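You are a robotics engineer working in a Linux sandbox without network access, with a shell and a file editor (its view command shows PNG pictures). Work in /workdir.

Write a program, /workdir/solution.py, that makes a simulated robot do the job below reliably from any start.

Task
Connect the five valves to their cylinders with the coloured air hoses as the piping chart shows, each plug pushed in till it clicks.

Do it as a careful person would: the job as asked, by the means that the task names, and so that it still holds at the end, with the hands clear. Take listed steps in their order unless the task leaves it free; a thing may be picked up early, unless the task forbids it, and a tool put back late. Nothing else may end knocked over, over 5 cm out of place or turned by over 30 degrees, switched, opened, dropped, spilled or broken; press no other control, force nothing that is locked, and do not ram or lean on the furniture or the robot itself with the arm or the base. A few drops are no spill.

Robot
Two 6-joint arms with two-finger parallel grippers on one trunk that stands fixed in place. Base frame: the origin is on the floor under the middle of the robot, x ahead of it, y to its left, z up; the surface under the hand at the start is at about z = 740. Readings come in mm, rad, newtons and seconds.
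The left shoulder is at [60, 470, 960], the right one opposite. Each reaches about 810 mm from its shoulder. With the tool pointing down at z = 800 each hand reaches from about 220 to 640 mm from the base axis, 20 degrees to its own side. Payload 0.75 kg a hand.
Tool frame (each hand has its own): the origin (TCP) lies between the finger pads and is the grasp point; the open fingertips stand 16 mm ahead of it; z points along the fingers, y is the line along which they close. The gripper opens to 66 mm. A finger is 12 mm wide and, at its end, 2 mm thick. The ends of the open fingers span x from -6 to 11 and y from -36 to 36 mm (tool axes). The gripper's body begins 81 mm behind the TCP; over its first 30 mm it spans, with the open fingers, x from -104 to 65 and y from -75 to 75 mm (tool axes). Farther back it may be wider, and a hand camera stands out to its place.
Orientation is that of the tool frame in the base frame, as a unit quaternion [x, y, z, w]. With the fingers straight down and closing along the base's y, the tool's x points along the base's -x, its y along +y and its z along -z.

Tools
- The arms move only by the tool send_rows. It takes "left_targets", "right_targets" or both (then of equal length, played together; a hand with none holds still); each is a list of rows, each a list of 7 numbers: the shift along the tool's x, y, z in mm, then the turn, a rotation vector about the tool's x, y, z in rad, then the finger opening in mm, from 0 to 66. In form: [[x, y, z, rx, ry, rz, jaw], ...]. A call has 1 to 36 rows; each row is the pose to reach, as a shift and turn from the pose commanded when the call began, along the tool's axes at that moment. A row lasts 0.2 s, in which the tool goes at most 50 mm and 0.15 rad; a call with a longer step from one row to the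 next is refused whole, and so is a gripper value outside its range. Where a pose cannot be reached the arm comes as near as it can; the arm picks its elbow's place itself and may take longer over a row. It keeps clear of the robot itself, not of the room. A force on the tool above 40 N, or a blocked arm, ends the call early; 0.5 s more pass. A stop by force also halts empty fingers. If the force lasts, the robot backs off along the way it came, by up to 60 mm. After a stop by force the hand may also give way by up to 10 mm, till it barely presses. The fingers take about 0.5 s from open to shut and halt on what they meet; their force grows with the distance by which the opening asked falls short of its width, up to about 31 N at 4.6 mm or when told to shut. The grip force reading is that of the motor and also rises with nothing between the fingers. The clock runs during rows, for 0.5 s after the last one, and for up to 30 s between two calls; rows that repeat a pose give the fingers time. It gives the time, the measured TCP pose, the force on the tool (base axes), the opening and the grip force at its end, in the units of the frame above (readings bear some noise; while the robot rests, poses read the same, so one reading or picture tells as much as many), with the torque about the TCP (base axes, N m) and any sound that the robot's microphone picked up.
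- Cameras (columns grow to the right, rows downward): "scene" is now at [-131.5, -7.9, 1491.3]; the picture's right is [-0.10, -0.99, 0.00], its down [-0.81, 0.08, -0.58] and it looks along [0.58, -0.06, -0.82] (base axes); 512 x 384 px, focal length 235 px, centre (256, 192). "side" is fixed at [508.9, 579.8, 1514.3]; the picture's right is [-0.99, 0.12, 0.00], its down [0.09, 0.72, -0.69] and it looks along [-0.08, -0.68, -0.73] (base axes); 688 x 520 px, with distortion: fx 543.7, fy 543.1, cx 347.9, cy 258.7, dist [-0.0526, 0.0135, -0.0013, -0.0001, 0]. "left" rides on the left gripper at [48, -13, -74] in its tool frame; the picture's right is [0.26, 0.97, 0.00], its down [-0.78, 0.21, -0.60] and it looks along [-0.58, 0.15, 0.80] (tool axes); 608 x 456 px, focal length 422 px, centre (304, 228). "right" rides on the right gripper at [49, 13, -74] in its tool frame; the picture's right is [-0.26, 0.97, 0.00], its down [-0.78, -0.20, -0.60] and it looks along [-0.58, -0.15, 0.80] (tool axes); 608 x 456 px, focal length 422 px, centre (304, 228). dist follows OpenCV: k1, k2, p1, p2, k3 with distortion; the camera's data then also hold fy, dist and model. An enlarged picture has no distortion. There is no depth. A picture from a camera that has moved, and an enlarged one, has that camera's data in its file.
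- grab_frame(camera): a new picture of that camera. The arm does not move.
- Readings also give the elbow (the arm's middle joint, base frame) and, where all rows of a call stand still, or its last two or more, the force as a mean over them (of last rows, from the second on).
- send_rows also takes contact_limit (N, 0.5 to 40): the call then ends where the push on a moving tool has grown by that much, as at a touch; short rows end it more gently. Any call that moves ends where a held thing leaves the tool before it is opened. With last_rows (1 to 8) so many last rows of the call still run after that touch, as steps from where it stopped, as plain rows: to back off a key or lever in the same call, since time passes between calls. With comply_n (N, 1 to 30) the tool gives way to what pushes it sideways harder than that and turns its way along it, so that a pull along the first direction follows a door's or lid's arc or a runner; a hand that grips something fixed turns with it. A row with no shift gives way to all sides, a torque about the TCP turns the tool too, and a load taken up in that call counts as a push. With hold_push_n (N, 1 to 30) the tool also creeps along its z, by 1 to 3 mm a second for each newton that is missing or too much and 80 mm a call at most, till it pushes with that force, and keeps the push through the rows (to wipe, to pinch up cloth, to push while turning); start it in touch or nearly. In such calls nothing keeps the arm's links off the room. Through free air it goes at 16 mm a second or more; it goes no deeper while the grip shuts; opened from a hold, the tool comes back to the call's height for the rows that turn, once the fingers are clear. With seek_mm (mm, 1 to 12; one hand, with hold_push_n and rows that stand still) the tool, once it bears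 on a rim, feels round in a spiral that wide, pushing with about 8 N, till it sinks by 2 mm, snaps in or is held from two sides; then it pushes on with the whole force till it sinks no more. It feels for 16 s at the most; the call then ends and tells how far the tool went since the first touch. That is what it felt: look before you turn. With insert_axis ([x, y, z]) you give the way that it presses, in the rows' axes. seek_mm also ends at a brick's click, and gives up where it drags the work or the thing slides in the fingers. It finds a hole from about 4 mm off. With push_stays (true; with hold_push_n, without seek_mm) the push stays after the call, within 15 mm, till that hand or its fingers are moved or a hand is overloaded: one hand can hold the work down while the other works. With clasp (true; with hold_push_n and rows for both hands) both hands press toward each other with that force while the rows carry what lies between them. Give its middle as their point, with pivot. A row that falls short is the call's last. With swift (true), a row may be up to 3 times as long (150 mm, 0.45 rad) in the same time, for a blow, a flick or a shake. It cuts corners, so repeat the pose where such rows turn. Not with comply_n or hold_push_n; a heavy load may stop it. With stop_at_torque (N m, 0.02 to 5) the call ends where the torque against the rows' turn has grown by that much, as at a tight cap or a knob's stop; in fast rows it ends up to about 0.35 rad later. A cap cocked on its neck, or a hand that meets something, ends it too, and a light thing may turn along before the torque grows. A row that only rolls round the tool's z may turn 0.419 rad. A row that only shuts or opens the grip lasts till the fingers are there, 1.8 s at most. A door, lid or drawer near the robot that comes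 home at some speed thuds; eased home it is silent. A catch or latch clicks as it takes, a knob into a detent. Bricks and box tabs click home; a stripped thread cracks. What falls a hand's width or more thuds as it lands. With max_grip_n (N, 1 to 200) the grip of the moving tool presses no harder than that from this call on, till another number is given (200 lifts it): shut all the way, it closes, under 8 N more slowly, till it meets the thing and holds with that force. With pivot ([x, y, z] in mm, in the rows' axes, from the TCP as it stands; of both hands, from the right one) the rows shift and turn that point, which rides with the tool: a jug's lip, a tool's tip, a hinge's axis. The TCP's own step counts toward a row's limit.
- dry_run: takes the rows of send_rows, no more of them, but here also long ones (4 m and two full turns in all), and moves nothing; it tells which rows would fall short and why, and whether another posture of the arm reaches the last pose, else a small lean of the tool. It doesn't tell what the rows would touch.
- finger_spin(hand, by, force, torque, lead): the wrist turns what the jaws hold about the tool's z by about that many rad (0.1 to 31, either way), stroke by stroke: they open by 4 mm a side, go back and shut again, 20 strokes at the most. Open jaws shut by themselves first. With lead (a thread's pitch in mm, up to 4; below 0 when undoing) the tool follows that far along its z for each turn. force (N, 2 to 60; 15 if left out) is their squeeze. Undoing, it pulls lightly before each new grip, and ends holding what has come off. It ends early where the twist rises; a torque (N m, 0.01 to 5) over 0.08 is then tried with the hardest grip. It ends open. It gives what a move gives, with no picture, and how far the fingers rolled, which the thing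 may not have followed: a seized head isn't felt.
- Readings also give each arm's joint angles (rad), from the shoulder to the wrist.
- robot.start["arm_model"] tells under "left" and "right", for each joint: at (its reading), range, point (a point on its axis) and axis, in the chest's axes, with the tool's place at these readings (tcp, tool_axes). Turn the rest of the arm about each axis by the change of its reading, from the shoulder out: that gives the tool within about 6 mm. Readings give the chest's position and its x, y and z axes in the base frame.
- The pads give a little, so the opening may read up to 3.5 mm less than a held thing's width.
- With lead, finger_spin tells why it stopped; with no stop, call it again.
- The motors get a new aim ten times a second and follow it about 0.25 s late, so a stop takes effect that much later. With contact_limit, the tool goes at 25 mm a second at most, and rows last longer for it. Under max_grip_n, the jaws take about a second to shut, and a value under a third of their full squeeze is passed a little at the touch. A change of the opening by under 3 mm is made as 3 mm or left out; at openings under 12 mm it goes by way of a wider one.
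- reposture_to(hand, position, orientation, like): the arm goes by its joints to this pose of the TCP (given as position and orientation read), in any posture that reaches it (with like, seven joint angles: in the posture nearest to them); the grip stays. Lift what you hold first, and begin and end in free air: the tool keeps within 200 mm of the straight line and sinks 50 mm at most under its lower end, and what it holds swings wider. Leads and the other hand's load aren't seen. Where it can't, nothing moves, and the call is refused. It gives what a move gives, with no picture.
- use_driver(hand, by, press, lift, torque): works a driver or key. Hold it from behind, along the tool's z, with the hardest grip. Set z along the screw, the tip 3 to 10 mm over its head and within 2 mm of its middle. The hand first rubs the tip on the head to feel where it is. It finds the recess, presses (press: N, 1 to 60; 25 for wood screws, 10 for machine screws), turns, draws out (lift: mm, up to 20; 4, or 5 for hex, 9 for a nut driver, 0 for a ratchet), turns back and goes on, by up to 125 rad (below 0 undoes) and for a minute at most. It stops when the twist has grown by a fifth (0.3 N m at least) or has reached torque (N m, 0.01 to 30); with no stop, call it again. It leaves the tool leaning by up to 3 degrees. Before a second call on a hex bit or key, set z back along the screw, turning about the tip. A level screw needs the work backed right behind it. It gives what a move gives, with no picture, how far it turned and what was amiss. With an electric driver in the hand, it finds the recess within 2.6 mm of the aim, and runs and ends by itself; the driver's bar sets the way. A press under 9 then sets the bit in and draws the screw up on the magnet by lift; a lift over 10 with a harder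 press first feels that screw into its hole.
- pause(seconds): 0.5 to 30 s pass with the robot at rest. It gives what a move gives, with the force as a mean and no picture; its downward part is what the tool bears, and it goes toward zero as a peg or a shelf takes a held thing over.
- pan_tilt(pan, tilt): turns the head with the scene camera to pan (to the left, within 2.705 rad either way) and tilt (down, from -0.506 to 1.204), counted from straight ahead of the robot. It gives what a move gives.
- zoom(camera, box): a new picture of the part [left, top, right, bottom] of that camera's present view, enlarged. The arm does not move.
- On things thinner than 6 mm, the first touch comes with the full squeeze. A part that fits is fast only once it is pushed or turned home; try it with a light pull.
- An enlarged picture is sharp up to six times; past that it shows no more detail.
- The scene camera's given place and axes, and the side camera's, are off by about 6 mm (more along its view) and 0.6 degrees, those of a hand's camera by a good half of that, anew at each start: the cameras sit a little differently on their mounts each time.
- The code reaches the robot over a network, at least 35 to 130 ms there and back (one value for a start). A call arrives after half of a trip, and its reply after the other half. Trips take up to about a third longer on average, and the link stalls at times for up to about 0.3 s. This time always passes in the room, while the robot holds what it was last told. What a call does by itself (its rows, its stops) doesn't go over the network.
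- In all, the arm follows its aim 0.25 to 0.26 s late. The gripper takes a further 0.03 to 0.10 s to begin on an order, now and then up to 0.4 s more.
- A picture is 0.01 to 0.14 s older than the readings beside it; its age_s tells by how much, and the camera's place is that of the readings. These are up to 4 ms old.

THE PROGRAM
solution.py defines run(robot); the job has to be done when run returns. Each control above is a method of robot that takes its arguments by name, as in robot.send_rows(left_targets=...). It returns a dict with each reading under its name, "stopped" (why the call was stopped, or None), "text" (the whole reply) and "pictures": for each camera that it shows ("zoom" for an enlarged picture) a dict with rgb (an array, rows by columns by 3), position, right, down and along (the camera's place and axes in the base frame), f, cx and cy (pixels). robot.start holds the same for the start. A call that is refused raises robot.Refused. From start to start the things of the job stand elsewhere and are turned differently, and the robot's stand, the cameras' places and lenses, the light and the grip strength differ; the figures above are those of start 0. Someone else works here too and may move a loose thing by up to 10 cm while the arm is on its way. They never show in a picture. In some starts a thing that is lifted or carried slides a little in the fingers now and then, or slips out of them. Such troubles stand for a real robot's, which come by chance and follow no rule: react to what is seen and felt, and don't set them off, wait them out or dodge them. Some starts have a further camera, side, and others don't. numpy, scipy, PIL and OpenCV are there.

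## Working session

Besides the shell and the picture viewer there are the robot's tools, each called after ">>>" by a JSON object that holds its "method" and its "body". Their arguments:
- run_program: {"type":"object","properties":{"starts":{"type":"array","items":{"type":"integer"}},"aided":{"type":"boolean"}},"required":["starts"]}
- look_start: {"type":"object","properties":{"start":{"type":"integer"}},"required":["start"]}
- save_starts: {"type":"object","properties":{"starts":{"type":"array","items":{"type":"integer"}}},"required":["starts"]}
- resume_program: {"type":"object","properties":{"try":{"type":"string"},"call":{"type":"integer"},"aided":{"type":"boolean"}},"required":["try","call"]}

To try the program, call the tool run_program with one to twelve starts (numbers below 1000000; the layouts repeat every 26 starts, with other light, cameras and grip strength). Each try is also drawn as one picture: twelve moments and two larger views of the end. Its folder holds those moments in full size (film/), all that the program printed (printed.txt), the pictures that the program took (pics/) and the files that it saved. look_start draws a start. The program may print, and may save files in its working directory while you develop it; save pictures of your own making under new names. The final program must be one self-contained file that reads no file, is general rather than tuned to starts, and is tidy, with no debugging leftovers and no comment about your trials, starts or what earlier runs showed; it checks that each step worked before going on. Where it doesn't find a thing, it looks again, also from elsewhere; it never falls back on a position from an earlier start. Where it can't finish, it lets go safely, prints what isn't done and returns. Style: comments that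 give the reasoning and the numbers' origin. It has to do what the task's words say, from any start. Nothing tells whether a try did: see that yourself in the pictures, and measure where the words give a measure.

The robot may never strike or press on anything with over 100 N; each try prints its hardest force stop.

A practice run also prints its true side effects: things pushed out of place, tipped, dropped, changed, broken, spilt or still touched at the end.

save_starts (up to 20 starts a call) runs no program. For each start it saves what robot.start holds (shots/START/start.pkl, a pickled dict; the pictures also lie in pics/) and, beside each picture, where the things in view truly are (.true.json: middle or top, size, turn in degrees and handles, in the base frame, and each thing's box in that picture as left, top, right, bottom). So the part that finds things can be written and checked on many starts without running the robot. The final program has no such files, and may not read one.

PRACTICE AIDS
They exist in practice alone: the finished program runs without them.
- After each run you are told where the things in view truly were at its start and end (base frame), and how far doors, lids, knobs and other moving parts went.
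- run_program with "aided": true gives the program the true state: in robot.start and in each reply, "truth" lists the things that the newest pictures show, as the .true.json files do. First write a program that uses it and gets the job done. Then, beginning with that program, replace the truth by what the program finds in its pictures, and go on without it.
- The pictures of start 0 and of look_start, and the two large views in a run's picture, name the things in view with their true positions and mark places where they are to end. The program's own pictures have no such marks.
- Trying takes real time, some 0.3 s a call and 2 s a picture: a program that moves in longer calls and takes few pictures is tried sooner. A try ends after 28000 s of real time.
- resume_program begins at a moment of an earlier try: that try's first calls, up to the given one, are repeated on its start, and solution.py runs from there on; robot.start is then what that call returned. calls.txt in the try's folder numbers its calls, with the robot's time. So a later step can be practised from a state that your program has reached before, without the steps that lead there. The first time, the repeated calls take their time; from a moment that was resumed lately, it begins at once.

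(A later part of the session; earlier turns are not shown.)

```bash
cd /workdir && sed -n 1,380p src/p7_job.py
```

```text
# ---------------------------------------------------------------- the job

BENCH_Z = 740.  # the height given for the work surface; the hands' cameras correct it
MOST_PUSH = 20.
MOST_STEPS = 60  # ten plugs take about fifteen steps; the rest is room for bad luck
HEAD_TURNS = ((-.05, .85), (-.15, .7), (.1, .95), (-.3, .8), (.25, .8))  # pan and tilt

# A port to fill, with the ways to serve it: (cost, hand, far). With `far` the hand first lifts the whole
# hose and lays it out afresh, so that its other plug comes to lie there.
Goal = collections.namedtuple('Goal', 'colour port ways')
# A hand takes a hose at `handle`, which is its plug or (`bare`) the hose itself, and either lays that down
# at `place`, perhaps by way of the places `via`, or plugs it in. By the step `pin` the other hand helps.
Step = collections.namedtuple('Step', 'cost colour port hand grip handle bare place via far pin',
                              defaults=(False, None, (), None, None))


class Job:
    def __init__(self, robot):
        self.robot = Link(robot)
        self.hands = [Hand(self.robot, side) for side in ('left', 'right')]
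        self.head_turns = list(HEAD_TURNS)
        self.colours = self.survey = self.whole = self.camera = None
        self.clicked, self.seated = set(), set()  # ports whose plug has clicked, and those where it still sits
        self.wedged = set()  # ports in which a plug has stuck short of its click
        self.history = []  # the steps so far that have not seated a plug
        self.misjudged = []  # plugs as the head's camera placed them, and as a hand's camera then found them
        self.refuges = []  # where the thing in the hand can be laid down after a setback
        self.pin = None  # the step by which a hand is holding a hose down

    # ---- getting to know the place

    @staticmethod
    def parking(hand):
        """High over the arm's own corner of the bench, out of the head camera's way (base frame)."""
        return frame(tool_turn(-hand.sign * 10 * DEG, 10 * DEG), (330, hand.sign * 430, 1000))

    def park(self, hand):
        hand.forget()
        try:
            travel(hand, hand.pose(hand.arm.angles(self.parking(hand))), self.survey)
        except Setback:
            with contextlib.suppress(Setback):
                hand.step_to(shifted(hand.pose(), 90 * Z - 30 * X))
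            hand.reposture(self.parking(hand))

    def bench_views(self):
        corners = list(itertools.product((190, 620), (-560, 440), (BENCH_Z,))) + [(560, 0, BENCH_Z + 150)]
        return zoom_tiles(self.robot, self.whole, np.array(corners))

    def look_round(self):
        """Finds the rack, and reads the chart if that is still to do, with the head turned anew for each try."""
        while self.head_turns:
            pan, tilt = self.head_turns.pop(0)
            self.robot.pan_tilt(pan=pan, tilt=tilt)
            self.whole = grab(self.robot, 'scene')
            views = self.bench_views()
            found = locate_rack(views, BENCH_Z)
            if found is None:
                continue
            rack, self.camera = found
            self.survey = Survey(views, self.camera)
            if self.colours:
                return True
            for hand in self.hands:
                hand.rack = rack
            column = self.whole.pixels(inverse(self.camera)[:3, 3])[0]
            for edges in sheets(self.whole, column)[:4]:
                self.colours = read_chart(zoom(self.robot, 'scene', edges))
                if self.colours:
                    return True
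        return False

    def calibrate(self, hand):
        """Learns the arm's errors from the rack, seen first from afar and then from the sides."""
        s, middle = hand.sign, 150 if hand.sign > 0 else -170
        stands = [(-220, 0, 220, 0, 15), (-200, 0, 130, 0, 28), (-150, 150, 90, -40, 30), (-190, -110, 80, 40, 36),
                  (-260, 60, 170, -15, 25), (-230, -60, 140, 15, 30), (-160, 0, 60, 0, 40)]
        views = [hand.look()]
        for x, y, z, yaw, lean in stands:
            T = frame(tool_turn(s * yaw * DEG, lean * DEG), (x, middle + s * y, z))
            if len(hand.sightings) == 4 or hand.room(T) < .05:
                continue
            try:
                travel(hand, T, self.survey)
            except Setback:
                continue
            view = hand.look()
            if hand.mount is None or len(views) < 4:
                views.append(view)
                if not hand.find_mount(views):
                    continue
            hand.hide_fingers(view)
            sighting = hand.sight_rack(view, middle, (80, 40, 24)[min(len(hand.sightings), 2)])
            if sighting:
                hand.learn(sighting)
            hand.forget()
            view.hidden[:] = 0
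        self.park(hand)
        return len(hand.sightings) >= 2

    # ---- taking a plug and laying it down

    @staticmethod
    def spot(hand, step, expected, doubt):
        """The handle's pose by the hand's camera, or None if it does not show where it is expected."""
        view, T = hand.look(), hand.to_camera()
        hand.hide_fingers(view)
        if step.bare:
            found = find_hose(view, step.colour, T @ expected @ frame(p=(GRIP, 0, -5)))
            if found is None:
                return None
            # It is gripped as if it were a plug's sleeve, but no lower than the bench allows.
            found = inverse(T) @ found @ frame(p=(-GRIP, 0, -2))
            return shifted(found, max(0, LYING - found[2, 3]) * Z)
        fit = fit_plug(view, step.colour, T @ level(expected), doubt)
        # A plug that seems sunk in the bench by more than the arm's error is nearer to the camera than it seems.
        plug = inverse(T) @ fit.pose
        ray = plug[:3, 3] - inverse(T)[:3, 3]
        return shifted(plug, max(0, LYING - 2 - plug[2, 3]) * ray / ray[2]) if fit.share > .55 else None

    def grasp(self, step):
        """Shuts the fingers on a plug or a hose that lies on the bench; gives the handle's pose."""
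        hand, grip, handle = step.hand, step.grip, step.handle
        hand.jaw = 40.
        travel(hand, grip.poses(handle)[0], self.survey)
        seen = self.spot(hand, step, handle, spread([7, 6, 3.5], [40, 3, 5]))
        hand.jaw = OPENING
        if seen is None:
            # Another hose may cross the line of sight; from higher up it does not.
            hand.step_to(shifted(grip.poses(handle)[1], 45 * Z))
            seen = self.spot(hand, step, handle, spread([7, 6, 3.5], [40, 5, 7]))
        if seen is None:
            raise Setback('it is not where it was')
        for _ in range(3):
            handle = seen
            if grip.cost(hand, handle, self.survey, -4) is None:
                self.misjudged.append((step.handle, lying(handle[:2, 3], heading(handle))))
                raise Setback('it lies awkwardly')
            hand.step_to(grip.poses(handle)[1])
            seen = self.spot(hand, step, handle, spread([3.5, 2.5, 2], [40, 2, 2.5]))
            if seen is None:
                break
            off = numbers(inverse(hand.pose()) @ grip.poses(seen)[1])
            if np.linalg.norm(off[:3]) < 7 and np.linalg.norm(off[3:]) < 5 * DEG:
                handle = seen
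                break
        goal = grip.poses(handle)[2]
        # In a rolled grip the lower finger, standing open, meets the bench early.
        floor = shifted(goal, (OPENING - 14) / 2 * abs(np.sin(grip.roll)) * Z)
        hand.step_to(shifted(floor, 13 * Z))
        hand.sink(floor[:3, 3], (7, 2.5, .5, -1.5))  # the last 1.5 mm make sure that the fingertips are at the bench
        if hand.pose()[2, 3] - goal[2, 3] > 3.5:
            # A fingertip may stand on something beside the plug; nearer the plug it slips down between the two.
            hand.set_jaw(11. if step.bare else 19.)
            hand.sink(goal[:3, 3], (0, 0, 0))
            if hand.pose()[2, 3] - goal[2, 3] > 4.5:
                raise Setback('something is in the way of a finger')
        hand.set_jaw(0.)
        self.check_grip(step)
        return handle

    def take(self, step):
        """Grips a plug or a hose and lifts it."""
        hand, handle = step.hand, self.grasp(step)
        hand.held, self.refuges = centred(inverse(hand.pose()) @ handle), [handle]
        if step.port in self.wedged:
            self.refuges = self.places_before(step)
            return
        nipple, survey = apply(handle, 18 * X), self.survey
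        if not step.bare and min(survey.near(nipple, set(COLOURS) - {step.colour}),
                                 survey.value(survey.things, nipple[None])[0] - 10) < 20:
            # Whatever lies over the nipple would be lifted with it, so the plug is first drawn out flat.
            hand.step_to(shifted(hand.pose(), 2 * Z - 28 * level(handle)[:3, 0]))
        hand.step_to(shifted(hand.pose(), 45 * Z))
        self.check_grip(step)

    @staticmethod
    def check_grip(step):
        """The pads give by some 1.5 mm on the 15 mm sleeve. A hose that rests on others sits higher, where they part."""
        least, most = (.6, 7.2) if step.bare else (11.2, 16.2)
        if not least < step.hand.gap < most:
            raise Setback('the fingers shut to %.0f mm' % step.hand.gap)

    def feel(self, hand, view, colour, search):
        """Sees how the plug lies in the fingers; it searches if told to, or if the plug seems to have slid."""
        hidden, view.hidden = view.hidden, np.zeros_like(view.hidden)
        hand.hide_fingers(view, (-hand.sign,), 2)
        # Against the rack the plug's outline is too unsure to tell its distance any better.
        ray = unit(inverse(hand.mount @ hand.held)[:3, 3])
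        flat = np.eye(6) - .8 * np.outer(np.r_[ray, 0, 0, 0], np.r_[ray, 0, 0, 0])
        fit = fit_plug(view, colour, hand.mount @ hand.held, flat @ spread([.3, .15, .3], [1, .5, .25]) @ flat, False)
        if search or fit.share < hand.clarity - .15:
            other = fit_plug(view, colour, hand.mount @ centred(hand.held), spread([3.5, .4, 2.5], [40, 4, .7]))
            if other.share > fit.share + .1 or not hand.clarity:
                fit = other
            hand.clarity = fit.share
        view.hidden = hidden
        if fit.share < .4:
            raise Setback('the plug does not show in the fingers')
        hand.held = inverse(hand.mount) @ fit.pose

    def lay_down(self, step, place, via=()):
        """Lays what the hand holds at a place on the bench."""
        hand, T = step.hand, step.grip.poses(place)[2]
        for stop in via:
            hand.step_to(step.grip.poses(stop)[2], .4)
        if not via:
            travel(hand, shifted(T, 30 * Z), self.survey, hand.held, .6)
        hand.step_to(shifted(T, 12 * Z))
        hand.sink(T[:3, 3], (6, 2.5))
        self.let_go(step)

    @staticmethod
    def let_go(step):
        step.hand.held = None
        step.hand.set_jaw(OPENING + 9 * step.bare + 19 * bool(step.via))  # a bent hose would wedge in a narrow gap
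        step.hand.step_to(shifted(step.hand.pose(), 45 * Z - 10 * X))

    def places_before(self, step):
        """Places for a plug on the bench before its port, the least crowded first."""
        s = step.hand.sign
        places = [lying((x, PORT_Y[step.port] + s * dy), -s * turn * DEG)
                  for turn in (70, 35) for x in (-150, -190, -120) for dy in (0, -40, 40)]
        return sorted(places, key=lambda place: self.crowding(step.colour, place, 10))

    def unpin(self):
        if self.pin:
            pin, self.pin = self.pin, None
            with contextlib.suppress(Setback):
                self.let_go(pin)
            self.park(pin.hand)

    def pay_out(self, step):
        """Draws the hose up out of all the others, and lays it on top of them from `far` toward its port.

        So its second plug comes to lie where it is easy to take, and no finished loop can trap it.
        """
        hand = step.hand
        stages = lowering(hand, hand.held, step.port, step.far, self.survey)
        if stages is None:
            raise Setback('the hose cannot be laid out with this grip')
        top, *downward = stages
        for stage in hoisting(hand, hand.held, step.handle, top, self.survey):
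            travel(hand, carrying(hand.held, stage), self.survey, hand.held, .5)
            if stage[2] > HANG - 1:
                self.unpin()
        self.robot.pause(seconds=2)  # for the swing to die down
        self.refuges = self.places_before(step) + self.refuges
        for stage in downward:
            travel(hand, carrying(hand.held, stage), self.survey, hand.held, .4)

    # ---- plugging it in

    def align(self, hand, colour, port, search=False, wide=0):
        """Places both the plug and the port by one picture."""
        view = hand.look()
        self.feel(hand, view, colour, search)
        hand.hide_fingers(view)
        view.hide(apply(hand.mount @ hand.held, PLUG_HULL), 3)
        for other in self.seated:
            view.hide(apply(hand.to_camera() @ seat(other), PLUG_HULL), 5)
        return hand.sight_rack(view, PORT_Y[port], wide)

    @staticmethod
    def tip(hand, port):
        return apply(hand.pose() @ hand.held, TIP * X) - PORT_Y[port] * Y

    def approach(self, hand, colour, port, aim):
        """Brings the tip up to the port's face at the point `aim` (y, z), without a joint reversing.

        Gives the aim's lead and where the tip touches, or None if the plug has turned in the fingers.
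        """
        for x in (-34, -25, -18, -12, -7.5, -4, -1.5, 1):
            tip = self.tip(hand, port)
            step = x - tip[0]
            if step > .7:
                hand.glide(np.r_[step, np.clip(.8 * (aim - tip[1:]), -.45 * step, .45 * step)])
            if x in (-18, -7.5):
                before = hand.held[:3, 0]
                self.align(hand, colour, port)
                if hand.held[:3, 0] @ before < np.cos(2.5 * DEG):
                    return None
            if x == -1.5:
                lead, touch = hand.aim - hand.q, self.tip(hand, port)[1:]
        return lead, touch

    def push(self, hand, port, roll, lead, patience):
        """Pushes along the port's axis, harder whenever the plug stalls, until it clicks.

        A tip that has not sunk in at `patience` newtons has missed the bore.
        """
        mouth, force, clicks = PORT_Y[port] * Y, 2., self.robot.clicks
        goal = self.tip(hand, port)
        for _ in range(20):
            before = self.tip(hand, port)
            # At its mouth the bore centres the tip, and from there the push keeps its line.
            goal = np.r_[before[0] + 1.2, (before if before[0] < 2.5 else goal)[1:]]
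            hand.press(offering(hand.held, mouth + goal, roll), lead, force * X, mouth)
            depth = self.tip(hand, port)[0]
            if self.robot.clicks > clicks:
                return
            if depth - before[0] < 1.2:
                if force >= MOST_PUSH or (force >= patience and depth < 2):
                    return
                force += 3

    def thrust(self, hand, port, roll, lead, patience):
        """Pushes the plug home, or else draws it out again; gives the depth that it reached."""
        clicks = self.robot.clicks
        with contextlib.suppress(Setback):
            self.push(hand, port, roll, lead, patience)
        with contextlib.suppress(Setback):
            hand.relax()
        depth = self.tip(hand, port)[0]
        if self.robot.clicks == clicks:
            if depth > 4:
                self.wedged.add(port)
            for back in (4, 10):
                hand.step_to(shifted(hand.pose(), -back * X))
            self.wedged.discard(port)
        return depth

    def insert(self, hand, colour, port, roll):
        """Offers the held plug to the port until it clicks, aiming a little differently after each miss."""
        mouth, misses, clicks = PORT_Y[port] * Y, [], self.robot.clicks
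        offer = lambda *point: offering(hand.held, mouth + point, roll)
        if port in self.wedged:
            self.thrust(hand, port, roll, hand.aim - hand.q, MOST_PUSH)
            if self.robot.clicks > clicks:
                return None
        travel(hand, offer(-62, 0, 2), self.survey, hand.held, .6)
        sighting = self.align(hand, colour, port)
        if sighting is None:
            hand.step_to(offer(-70, 0, 20))
            sighting = self.align(hand, colour, port, wide=24)
        if sighting is None:
            raise Setback('the port does not show')
        for attempt in range(7):
            roll = self.check_hold(hand, colour, port)
            hand.step_to(offer(-45, 0, 0))
            if arrival := self.approach(hand, colour, port, next_try(misses)):
                lead, touch = arrival
                if self.thrust(hand, port, roll, lead, 5 + 6 * (attempt % 3 == 2)) < 5.5:
                    misses.append(touch)
                if self.robot.clicks > clicks:
                    return sighting
            hand.step_to(offer(-62, 0, 2))
            self.align(hand, colour, port, True)
        raise Setback('the plug does not go in')

    def check_hold(self, hand, colour, port):
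        """The roll for pushing the plug home as it is held now.

        A plug that shows badly, or sits at the very fingertips, is better taken anew than pushed.
        Black shows less against the fingers, and each earlier step for the port lowers the demand.
        """
        excuse = .03 * sum(step.port == port for step in self.history) + .13 * (colour == 'black')
        if hand.clarity < .56 - excuse or apply(hand.held, GRIP * X) @ (np.sin(LEAN), 0, np.cos(LEAN)) > 16.5:
            raise Setback('the plug sits badly in the fingers')
        way = port_roll(hand, hand.held, port)
        if way is None:
            raise Setback('the port is out of reach with this grip')
        return way[1]

    def plug_in(self, step):
        hand, colour, port, clicks = step.hand, step.colour, step.port, self.robot.clicks
        hand.clarity = 0
        self.feel(hand, hand.look(), colour, True)
        roll = self.check_hold(hand, colour, port)
        if step.far is not None:
            self.pay_out(step)
        try:
            sighting = self.insert(hand, colour, port, roll)
        finally:
            if self.robot.clicks > clicks:
                self.clicked.add(port)
                self.seated.add(port)
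                self.wedged.discard(port)
```

```bash
cd /workdir && sed -n 380,749p src/p7_job.py
```

```text
                self.wedged.discard(port)
        self.leave_port(hand)
        if sighting:
            hand.learn(sighting)

    @staticmethod
    def leave_port(hand):
        """Opens the fingers and draws them off the plug, back and up."""
        hand.held = None
        hand.set_jaw(OPENING - 3)
        T = hand.pose()
        hand.step_to(shifted(T, -14 * X + 14 * T[:3, :3] @ [-np.sin(LEAN), 0, -np.cos(LEAN)]))
        hand.step_to(shifted(T, -55 * X + 55 * Z))

    # ---- choosing what to do

    def ports(self, colour):
        return [port for port, c in enumerate(self.colours) if c == colour]

    def empty_ports(self, colour):
        return [port for port in self.ports(colour) if port not in self.seated]

    def loose_ends(self, colour):
        """For each loose end of a hose: its plug (None if that does not show) and the hose's line from there."""
        line = self.survey.lines[colour]
        lines = [line, line[::-1]] if len(line) > 12 else []
        for port in self.seated.intersection(self.ports(colour)):
            lines = sorted(lines, key=lambda line: -np.linalg.norm(line[0] - PORT_Y[port] * Y))[:1]
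        plugs = [None] * len(lines)
        for plug in self.survey.plugs[colour][::-1] if lines else []:
            for guess, truly in self.misjudged:
                if np.linalg.norm(apply(guess, 30 * X) - apply(plug, 30 * X)) < 5:
                    plug = truly
            plugs[np.argmin([np.linalg.norm(line[0] - plug[:3, 3]) for line in lines])] = plug
        return list(zip(plugs, lines))

    def crowding(self, colour, plug, margin=0.):
        """From 0 to 1 as other hoses come from just outside the open fingers to touching the sleeve.

        A connected hose may hang in the air, where the head camera misplaces it by some 8 mm.
        """
        room = min(self.survey.finger_room(plug, [c]) - 8 * (not self.empty_ports(c)) for c in COLOURS if c != colour)
        return np.clip((21 + margin - room) / (9 + margin), 0, 1)

    def snags(self, colour, handle, place):
        """Whether the fingers, carrying a hose from its handle to a place, would drag a connected one along."""
        first, last = (apply(T, GRIP * X) for T in (handle, place))
        fixed = {self.colours[port] for port in self.seated} - {colour}
        above = {c for c in fixed if colour not in self.survey.over[c]}
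        way = np.linspace(first, last, 12)
        way = way[np.linalg.norm(way - first, axis=1) > 20]
        return self.survey.near(last, fixed) < 26 or self.survey.near(way, above) < 20

    def low_ways(self, port):
        """The ways to a port with the hose trailing on the bench. Far from its shoulder an arm's weak waist yields."""
        rolls = [(port_roll(hand, PLAIN_HOLD, port), hand) for hand in self.hands]
        lever = lambda hand: abs(apply(hand.rack, PORT_Y[port] * Y)[1] - hand.arm.points[1, 1])
        return [(roll[0] + max(0, lever(hand) - 450) / 1.5, hand, None) for roll, hand in rolls if roll]

    def high_ways(self, colour, port, other):
        """The ways to a port that lay the hose out afresh, each with the best place for the other port's plug."""
        ways, second = [], Goal(colour, other, self.low_ways(other))
        # A hand lays the hose to its own side. Were the other port not there too, the hose would have to cross itself.
        for cost, hand, _ in (way for way in self.low_ways(port) if way[1].sign * (port - other) > 0):
            places = []
            for awkward, x, out in FAR_PLACES:
                far = np.array([x, PORT_Y[port] + hand.sign * out, LYING])
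                plug = lying(far - 15 * X, hand.sign * 80 * DEG)  # it slides a little as it lands
                onward, free = self.direct(second, plug, 8), self.survey.room(far)
                if onward and lowering(hand, PLAIN_HOLD, port, far, self.survey):
                    places.append((onward.cost + awkward + max(0, 85 - free) + 40 * self.crowding(colour, plug, 35), far))
            ways += [(cost + c / 2, hand, far) for c, far in sorted(places, key=lambda place: place[0])[:1]]
        return ways

    def direct(self, goal, plug, spare=0.):
        """The step that takes a plug straight to its port, or None."""
        steps, tried = [], [step.grip for step in self.earlier(goal.colour, plug)]
        for cost, hand, far in goal.ways:
            grip = best_grip(PLUGGING_GRIPS, hand, plug, self.survey, spare, tried)
            if grip:
                if far is not None:  # from the other side a hose is not drawn out first, but torn up under any loops
                    cost += max(0, 100 - hand.sign * plug[1, 3]) * (.7 if self.survey.over[goal.colour] else .2)
                steps.append(Step(cost + grip[0], goal.colour, goal.port, hand, grip[1], plug, far=far))
        return cheapest(steps)

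    def laying(self, goal, handle, options, bare=False):
        """The step that lays a handle where it leaves a plug easy to grip for its port, or None.

        The options are (cost, place for the handle, where the plug then lies).
        """
        colour, port, ways = goal
        tried = [step.grip for step in self.earlier(colour, handle)]
        grips = [(cost + 30 * tried.count(grip), hand, grip)
                 for hand in self.hands for grip in (HOSE_GRIPS if bare else MOVING_GRIPS)
                 if (cost := grip.cost(hand, handle, self.survey)) is not None]
        grips = sorted(grips, key=lambda choice: choice[0])[:8]
        options = [(cost + 100 * self.crowding(colour, plug, 12) + 600 * self.snags(colour, handle, place), place, plug)
                   for cost, place, plug in options if grips and place[0, 3] < -60
                   and abs(heading(plug)) < 115 * DEG and self.survey.room(plug[:3, 3], place[:3, 3]) > 60]
        easiest = min(way[0] for way in ways)
        for cost, place, plug in sorted(options, key=lambda option: option[0])[:120]:
            then = self.direct(goal, plug, 8)
            if then and then.cost < easiest + 40:
                for grip_cost, hand, grip in grips:
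                    if grip.cost(hand, place, self.survey) is not None:
                        return Step(then.cost + 40 + cost / 2 + grip_cost, colour, port, hand, grip, handle, bare, place)
        return None

    def moving(self, goal, handle, ahead=0.):
        """The step that moves a plug by itself, or by a place on its hose that has the plug so many mm ahead."""
        # From a seated plug the hose runs straight for some 85 mm before it bends.
        anchors = [(-90, PORT_Y[port], LYING) for port in self.ports(goal.colour) if port in self.seated]
        reach, end = .88 * (HOSE_LENGTH - 85 - ahead), apply(handle, ahead * X)
        least_way = min(35 + 20 * sum(step.port == goal.port for step in self.history), 100)
        line = self.survey.lines[goal.colour]
        tail = min(line[:13], line[:-14:-1], key=lambda piece: piece[0] @ handle[:3, 0])
        options, turns = [], range(-25, 26, 25) if ahead else range(-150, 151, 25)
        for x, dy, turn in itertools.product(range(-115, -221, -26), range(-240, 241, 40), turns):
            place = plug = lying((x, handle[1, 3] + dy), heading(handle) + turn * DEG)
            shift = place[:3, 3] - handle[:3, 3]
            onward = shift @ handle[:3, 0]
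            if ahead:  # what is ahead of the fingers is pushed, or else trails after them
                way = unit(end + max(0, onward) * handle[:3, 0] - place[:3, 3])
                plug = lying(place[:3, 3] + ahead * way, bearing(way))
            if (np.linalg.norm(shift) > least_way
                    and all(.45 * reach < np.linalg.norm(place[:3, 3] - anchor) < reach for anchor in anchors)):
                # Turning is dear, since the hose springs most of the way back; and pushed, it buckles.
                pushed = max(0, -onward)
                cost = np.linalg.norm(shift) / 4 + abs(turn) + pushed / 4 + max(0, pushed - 80)
                if pushed and not anchors:  # or else its other end slides on, and must stay on the bench
                    cost += 400 * (self.survey.room(tail[0] + pushed * unit(tail[0] - tail[-1])) < 25)
                options.append((cost, place, plug))
        return self.laying(goal, handle, options, ahead > 0)

    def sliding(self, goal, handle, line):
        """The step that slides a loose hose lengthwise by one plug, to free the other one at the start of `line`."""
        options = []
        for drawn in (-80, -55, 45, 70, 100, 140):
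            along = drawn - hidden_length(line)
            i = int(np.clip(along / 5, 0, len(line) - 9))
            way = unit(line[i] - line[i + 8])
            plug = lying(line[i] - min(along, 0) * way, bearing(way))
            options.append((max(drawn / 4, -drawn / 2), handle @ frame(p=drawn * X), plug))
        step = self.laying(goal, handle, options)
        burden = 20 + 100 * self.crowding(goal.colour, handle) + self.repeats(goal.colour, handle, True)
        return step and step._replace(cost=step.cost + burden)

    def bare_handles(self, colour, line, indices):
        """Places at which a hand can grip a hose itself, as (cost, index in its line, handle)."""
        for i in indices:
            handle = lying(line[i], bearing(line[i - 3] - line[i + 3])) @ frame(p=-GRIP * X)
            if any(best_grip(HOSE_GRIPS, hand, handle, self.survey) for hand in self.hands):
                # Near the rack a hose may hang in the air, where the head camera misplaces it.
                yield (150 * self.crowding(colour, handle, 5) + max(0, line[i, 0] + 60)
                       + self.repeats(colour, handle, True)), i, handle

    def tugging(self, goal, line):
        """The step that frees a plug by its hose: from under others, off the rack or up over the bench's edge."""
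        handles = self.bare_handles(goal.colour, line, range(10, min(len(line) - 25, 50), 3))
        for cost, i, handle in sorted(handles, key=lambda h: h[0] + h[1])[:4]:
            step = self.moving(goal, handle, 5 * i + hidden_length(line))
            if step:
                return step._replace(cost=step.cost + cost + i + 40)
        return None

    def swinging(self, goal, line):
        """The step that lays a half connected hose out toward its empty port, wherever its plug is now."""
        steps = []
        for anchor in self.seated.intersection(self.ports(goal.colour)):
            indices = range(max(4, len(line) - 66), len(line) - 36, 2)  # 180 to 330 mm from the port
            for cost, i, handle in self.bare_handles(goal.colour, line, indices):
                along = 5 * (len(line) - 1 - i) + np.linalg.norm(line[-1, :2] - (0, PORT_Y[anchor]))
                *via, place = quarter_turn(handle, anchor, np.sign(anchor - goal.port), along)
                cost += 170 + abs(along - 270) / 2 + 3 * max(0, 20 - self.survey.room(line[i]))
                for hand, grip in itertools.product(self.hands, HOSE_GRIPS):
                    costs = [grip.cost(hand, stop, self.survey) for stop in (handle, *via[:3], place)]
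                    if None not in costs:
                        steps.append(Step(cost + max(costs), *goal[:2], hand, grip, handle, True, place, via))
        return cheapest(steps)

    def earlier(self, colour, handle):
        """The steps that have gripped a hose near a place before."""
        return [step for step in self.history
                if step.colour == colour and np.linalg.norm(step.handle[:3, 3] - handle[:3, 3]) < 25]

    def repeats(self, colour, handle, moves):
        """What it costs to grip a hose where a step of the same kind has gripped it before."""
        return sum(80 for step in self.earlier(colour, handle) if (step.place is not None) == moves)

    def step_for(self, goal, ends, extra=0.):
        """The cheapest way to bring one of some ends to a port; roundabout ones are worked out only if they can win."""
        if not goal.ways:
            return None
        plugs, steps = [plug for plug, _ in ends if plug is not None], []
        for way, least, weight in ((self.direct, 0, 130), (self.moving, 40, 70)):
            for plug in plugs:
                burden = weight * self.crowding(goal.colour, plug) + self.repeats(goal.colour, plug, least > 0)
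                if not any(step.cost < least + burden for step in steps) and (step := way(goal, plug)):
                    steps.append(step._replace(cost=step.cost + burden))
        if not any(step.cost < 110 for step in steps):
            steps += [way(goal, line) for _, line in ends for way in (self.tugging, self.swinging)]
            steps += [self.sliding(goal, plug, line) for (plug, _), (_, line) in itertools.permutations(ends, 2)
                      if plug is not None]
        step = cheapest(steps)
        extra += 50 * max(0, sum(earlier.port == goal.port for earlier in self.history) - 2)
        return step and step._replace(cost=step.cost + extra)

    def pinned(self, step):
        """A step for a loose hose, made safe against the loose hoses on top of it, or else made dear.

        They would be lifted along and might fall off the bench. It is best to connect them first, but hoses
        that are twisted together cover each other; then the other hand holds one down during the lift.
        """
        covers = [c for c in self.survey.over[step.colour] if len(self.empty_ports(c)) == 2]
        pins, helper = [], next(hand for hand in self.hands if hand is not step.hand)
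        for colour in covers if step.far is not None else []:
            line = self.survey.lines[colour]
            handles = [(130 * self.crowding(colour, plug) + self.repeats(colour, plug, False), plug, False)
                       for plug, _ in self.loose_ends(colour) if plug is not None]
            handles += [(cost + 60, handle, True)
                        for cost, _, handle in self.bare_handles(colour, line, range(10, len(line) - 10, 6))]
            for cost, handle, bare in handles:
                if helper.sign * (handle[1, 3] - step.handle[1, 3]) > 250:  # a gripper is 150 mm wide
                    if grip := best_grip(HOSE_GRIPS if bare else MOVING_GRIPS, helper, handle, self.survey):
                        pins.append(Step(cost + grip[0], colour, None, helper, grip[1], handle, bare))
        pin = cheapest(pins)
        unheld = len(covers) - (pin is not None or step.place is not None)
        return step._replace(pin=pin, cost=step.cost + 200 * len(covers) + 400 * max(0, unheld))

    def first_step(self, colour):
        """The step that begins a loose hose.

        If no hand can lift it, it is drawn along the bench: each end to the port on its own side, or it would kink.
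        """
        ports, ends = self.empty_ports(colour), self.loose_ends(colour)
        steps = [self.step_for(Goal(colour, port, self.high_ways(colour, port, other)), ends)
                 for port, other in (ports, ports[::-1])]
        if len(ends) == 2 and not any(step and step.cost < 220 for step in steps):
            ends.sort(key=lambda end: -end[1][0, 1])
            for port, end, side in zip(ports, ends, (1, -1)):
                # A hose whose other end lies straight before the port springs out over the bench's edge.
                risk = max(0, 300 - side * (PORT_Y[port] - end[1][-1, 1]))
                steps.append(self.step_for(Goal(colour, port, self.low_ways(port)), [end], 220 + risk))
        return cheapest(map(self.pinned, filter(None, steps)))

    def reseating(self, port):
        """The step that grips a wedged plug afresh, which takes off the strain that made it stick."""
        plug, colour = shifted(seat(port), -5 * X), self.colours[port]  # it sticks where the latch begins
        steps = [Step(cost + grip[0], colour, port, hand, grip[1], plug) for cost, hand, _ in self.low_ways(port)
                 if (grip := best_grip(PLUGGING_GRIPS, hand, plug, self.survey, -3))]
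        return cheapest(steps) if len(self.earlier(colour, plug)) < 3 else None

    def next_step(self):
        """The next step: a hose that is begun is finished, or else the easiest one is begun.

        The one nearest the rack comes first, since the others' loops would cover it, and close to the rack
        their plugs would shut it in for good. So does one that lies across many others.
        """
        if step := cheapest(map(self.reseating, self.wedged)):
            return step
        self.wedged, steps = set(), []
        for colour in COLOURS:
            ports = self.empty_ports(colour)
            if len(ports) == 1:
                goal = Goal(colour, ports[0], self.low_ways(ports[0]))
                steps.append(self.step_for(goal, self.loose_ends(colour), -200))
            elif ports and (step := self.first_step(colour)):
                depth = -self.survey.lines[colour][:, 0].mean()
                begun = any(earlier.colour == colour and earlier.port is not None for earlier in self.history[-1:])
                under = sum(colour in self.survey.over[c] for c in COLOURS if len(self.empty_ports(c)) == 2)
                steps.append(step._replace(cost=step.cost + depth - 5 * max(0, 80 - depth) - 120 * begun - 60 * under))
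        return cheapest(steps)

    # ---- doing it

    def recover(self, step):
        """After a setback: takes the force off, and lays down what the hand holds."""
        hand = step.hand
        with contextlib.suppress(Setback):
            hand.relax()
        if step.port in self.seated | self.wedged:
            with contextlib.suppress(Setback):
                return self.leave_port(hand)
        if hand.held is not None and hand.gap > .6:
            if np.linalg.norm(self.tip(hand, step.port)) < 90:
                with contextlib.suppress(Setback):
                    hand.step_to(shifted(hand.pose(), -20 * X))
            for place in [p for p in self.refuges if step.grip.cost(hand, p, self.survey, -4) is not None][:2]:
                with contextlib.suppress(Setback):
                    return self.lay_down(step, place)
        with contextlib.suppress(Setback):
            self.let_go(step)

    def carry_out(self, step):
        doing = self.pin = step.pin
        try:
            if self.pin:
                self.grasp(self.pin)
            doing = step
            self.take(step)
            if step.place is None:
                self.plug_in(step)
            else:
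                self.lay_down(step, step.place, step.via)
        except (Setback, np.linalg.LinAlgError) as setback:
            print('Setback with the %s hose: %s' % (doing.colour, setback))
            self.recover(doing)
        if step.port not in self.seated:
            self.history.append(doing)
        self.unpin()
        self.park(doing.hand)

    def check_ports(self):
        """Looks at the bench afresh. A port counts as empty again if it looks so and its hose bears that out."""
        survey = self.survey = Survey(self.bench_views(), self.camera)
        self.seated, filled = set(self.clicked), self.clicked | self.wedged
        for port in filled:
            colour = self.colours[port]
            astray = (len(survey.plugs[colour]) > len(set(self.ports(colour)) - filled)
                      or survey.near(np.array([-10, PORT_Y[port], LYING]), [colour]) > 30)
            if astray and not survey.shows_plug(port, colour):
                self.seated.discard(port)
                self.wedged.discard(port)

    def work(self):
        for hand in self.hands:
            hand.reposture(self.parking(hand))
        if not self.look_round():
            raise Setback('the rack or the chart cannot be made out')
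        for hand in self.hands:
            if not self.calibrate(hand):
                raise Setback('the %s hand does not see the rack' % hand.side)
        for _ in range(MOST_STEPS):
            self.check_ports()
            if len(self.seated) == len(PORTS):
                return
            step = self.next_step()
            if step:
                self.carry_out(step)
            elif not self.look_round():
                raise Setback('no loose plug can be seen or reached')
        self.check_ports()


def hidden_length(line):
    """How much of a hose is missing from its line, as when an end hangs over the bench's edge."""
    return np.clip(HOSE_LENGTH - 5 * len(line), 0, 180)


def cheapest(steps):
    return min(filter(None, steps), key=lambda step: step.cost, default=None)


def next_try(misses):
    """The likeliest place of the bore (y, z), given where the tip has met the face."""
    places = np.mgrid[-4:4.1:.25, -4:4.1:.25].reshape(2, -1).T
    odds = (1 + (places ** 2).sum(1) / 1.5) ** -2
    for miss in misses:
        odds *= 1 - .85 * np.exp(-(((places - miss) ** 2).sum(1) / .9) ** 2)
    return places[cv2.GaussianBlur(odds.reshape(33, 33), (0, 0), 2).argmax()]


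def run(robot):
    job = Job(robot)
    try:
        job.work()
    except Setback as setback:
        print('Stopped: %s' % setback)
    empty = [name for port, name in enumerate(PORTS) if port not in job.seated]
    print('Not connected: ' + ', '.join(empty) if empty else 'All ten plugs have clicked into their ports.')
```

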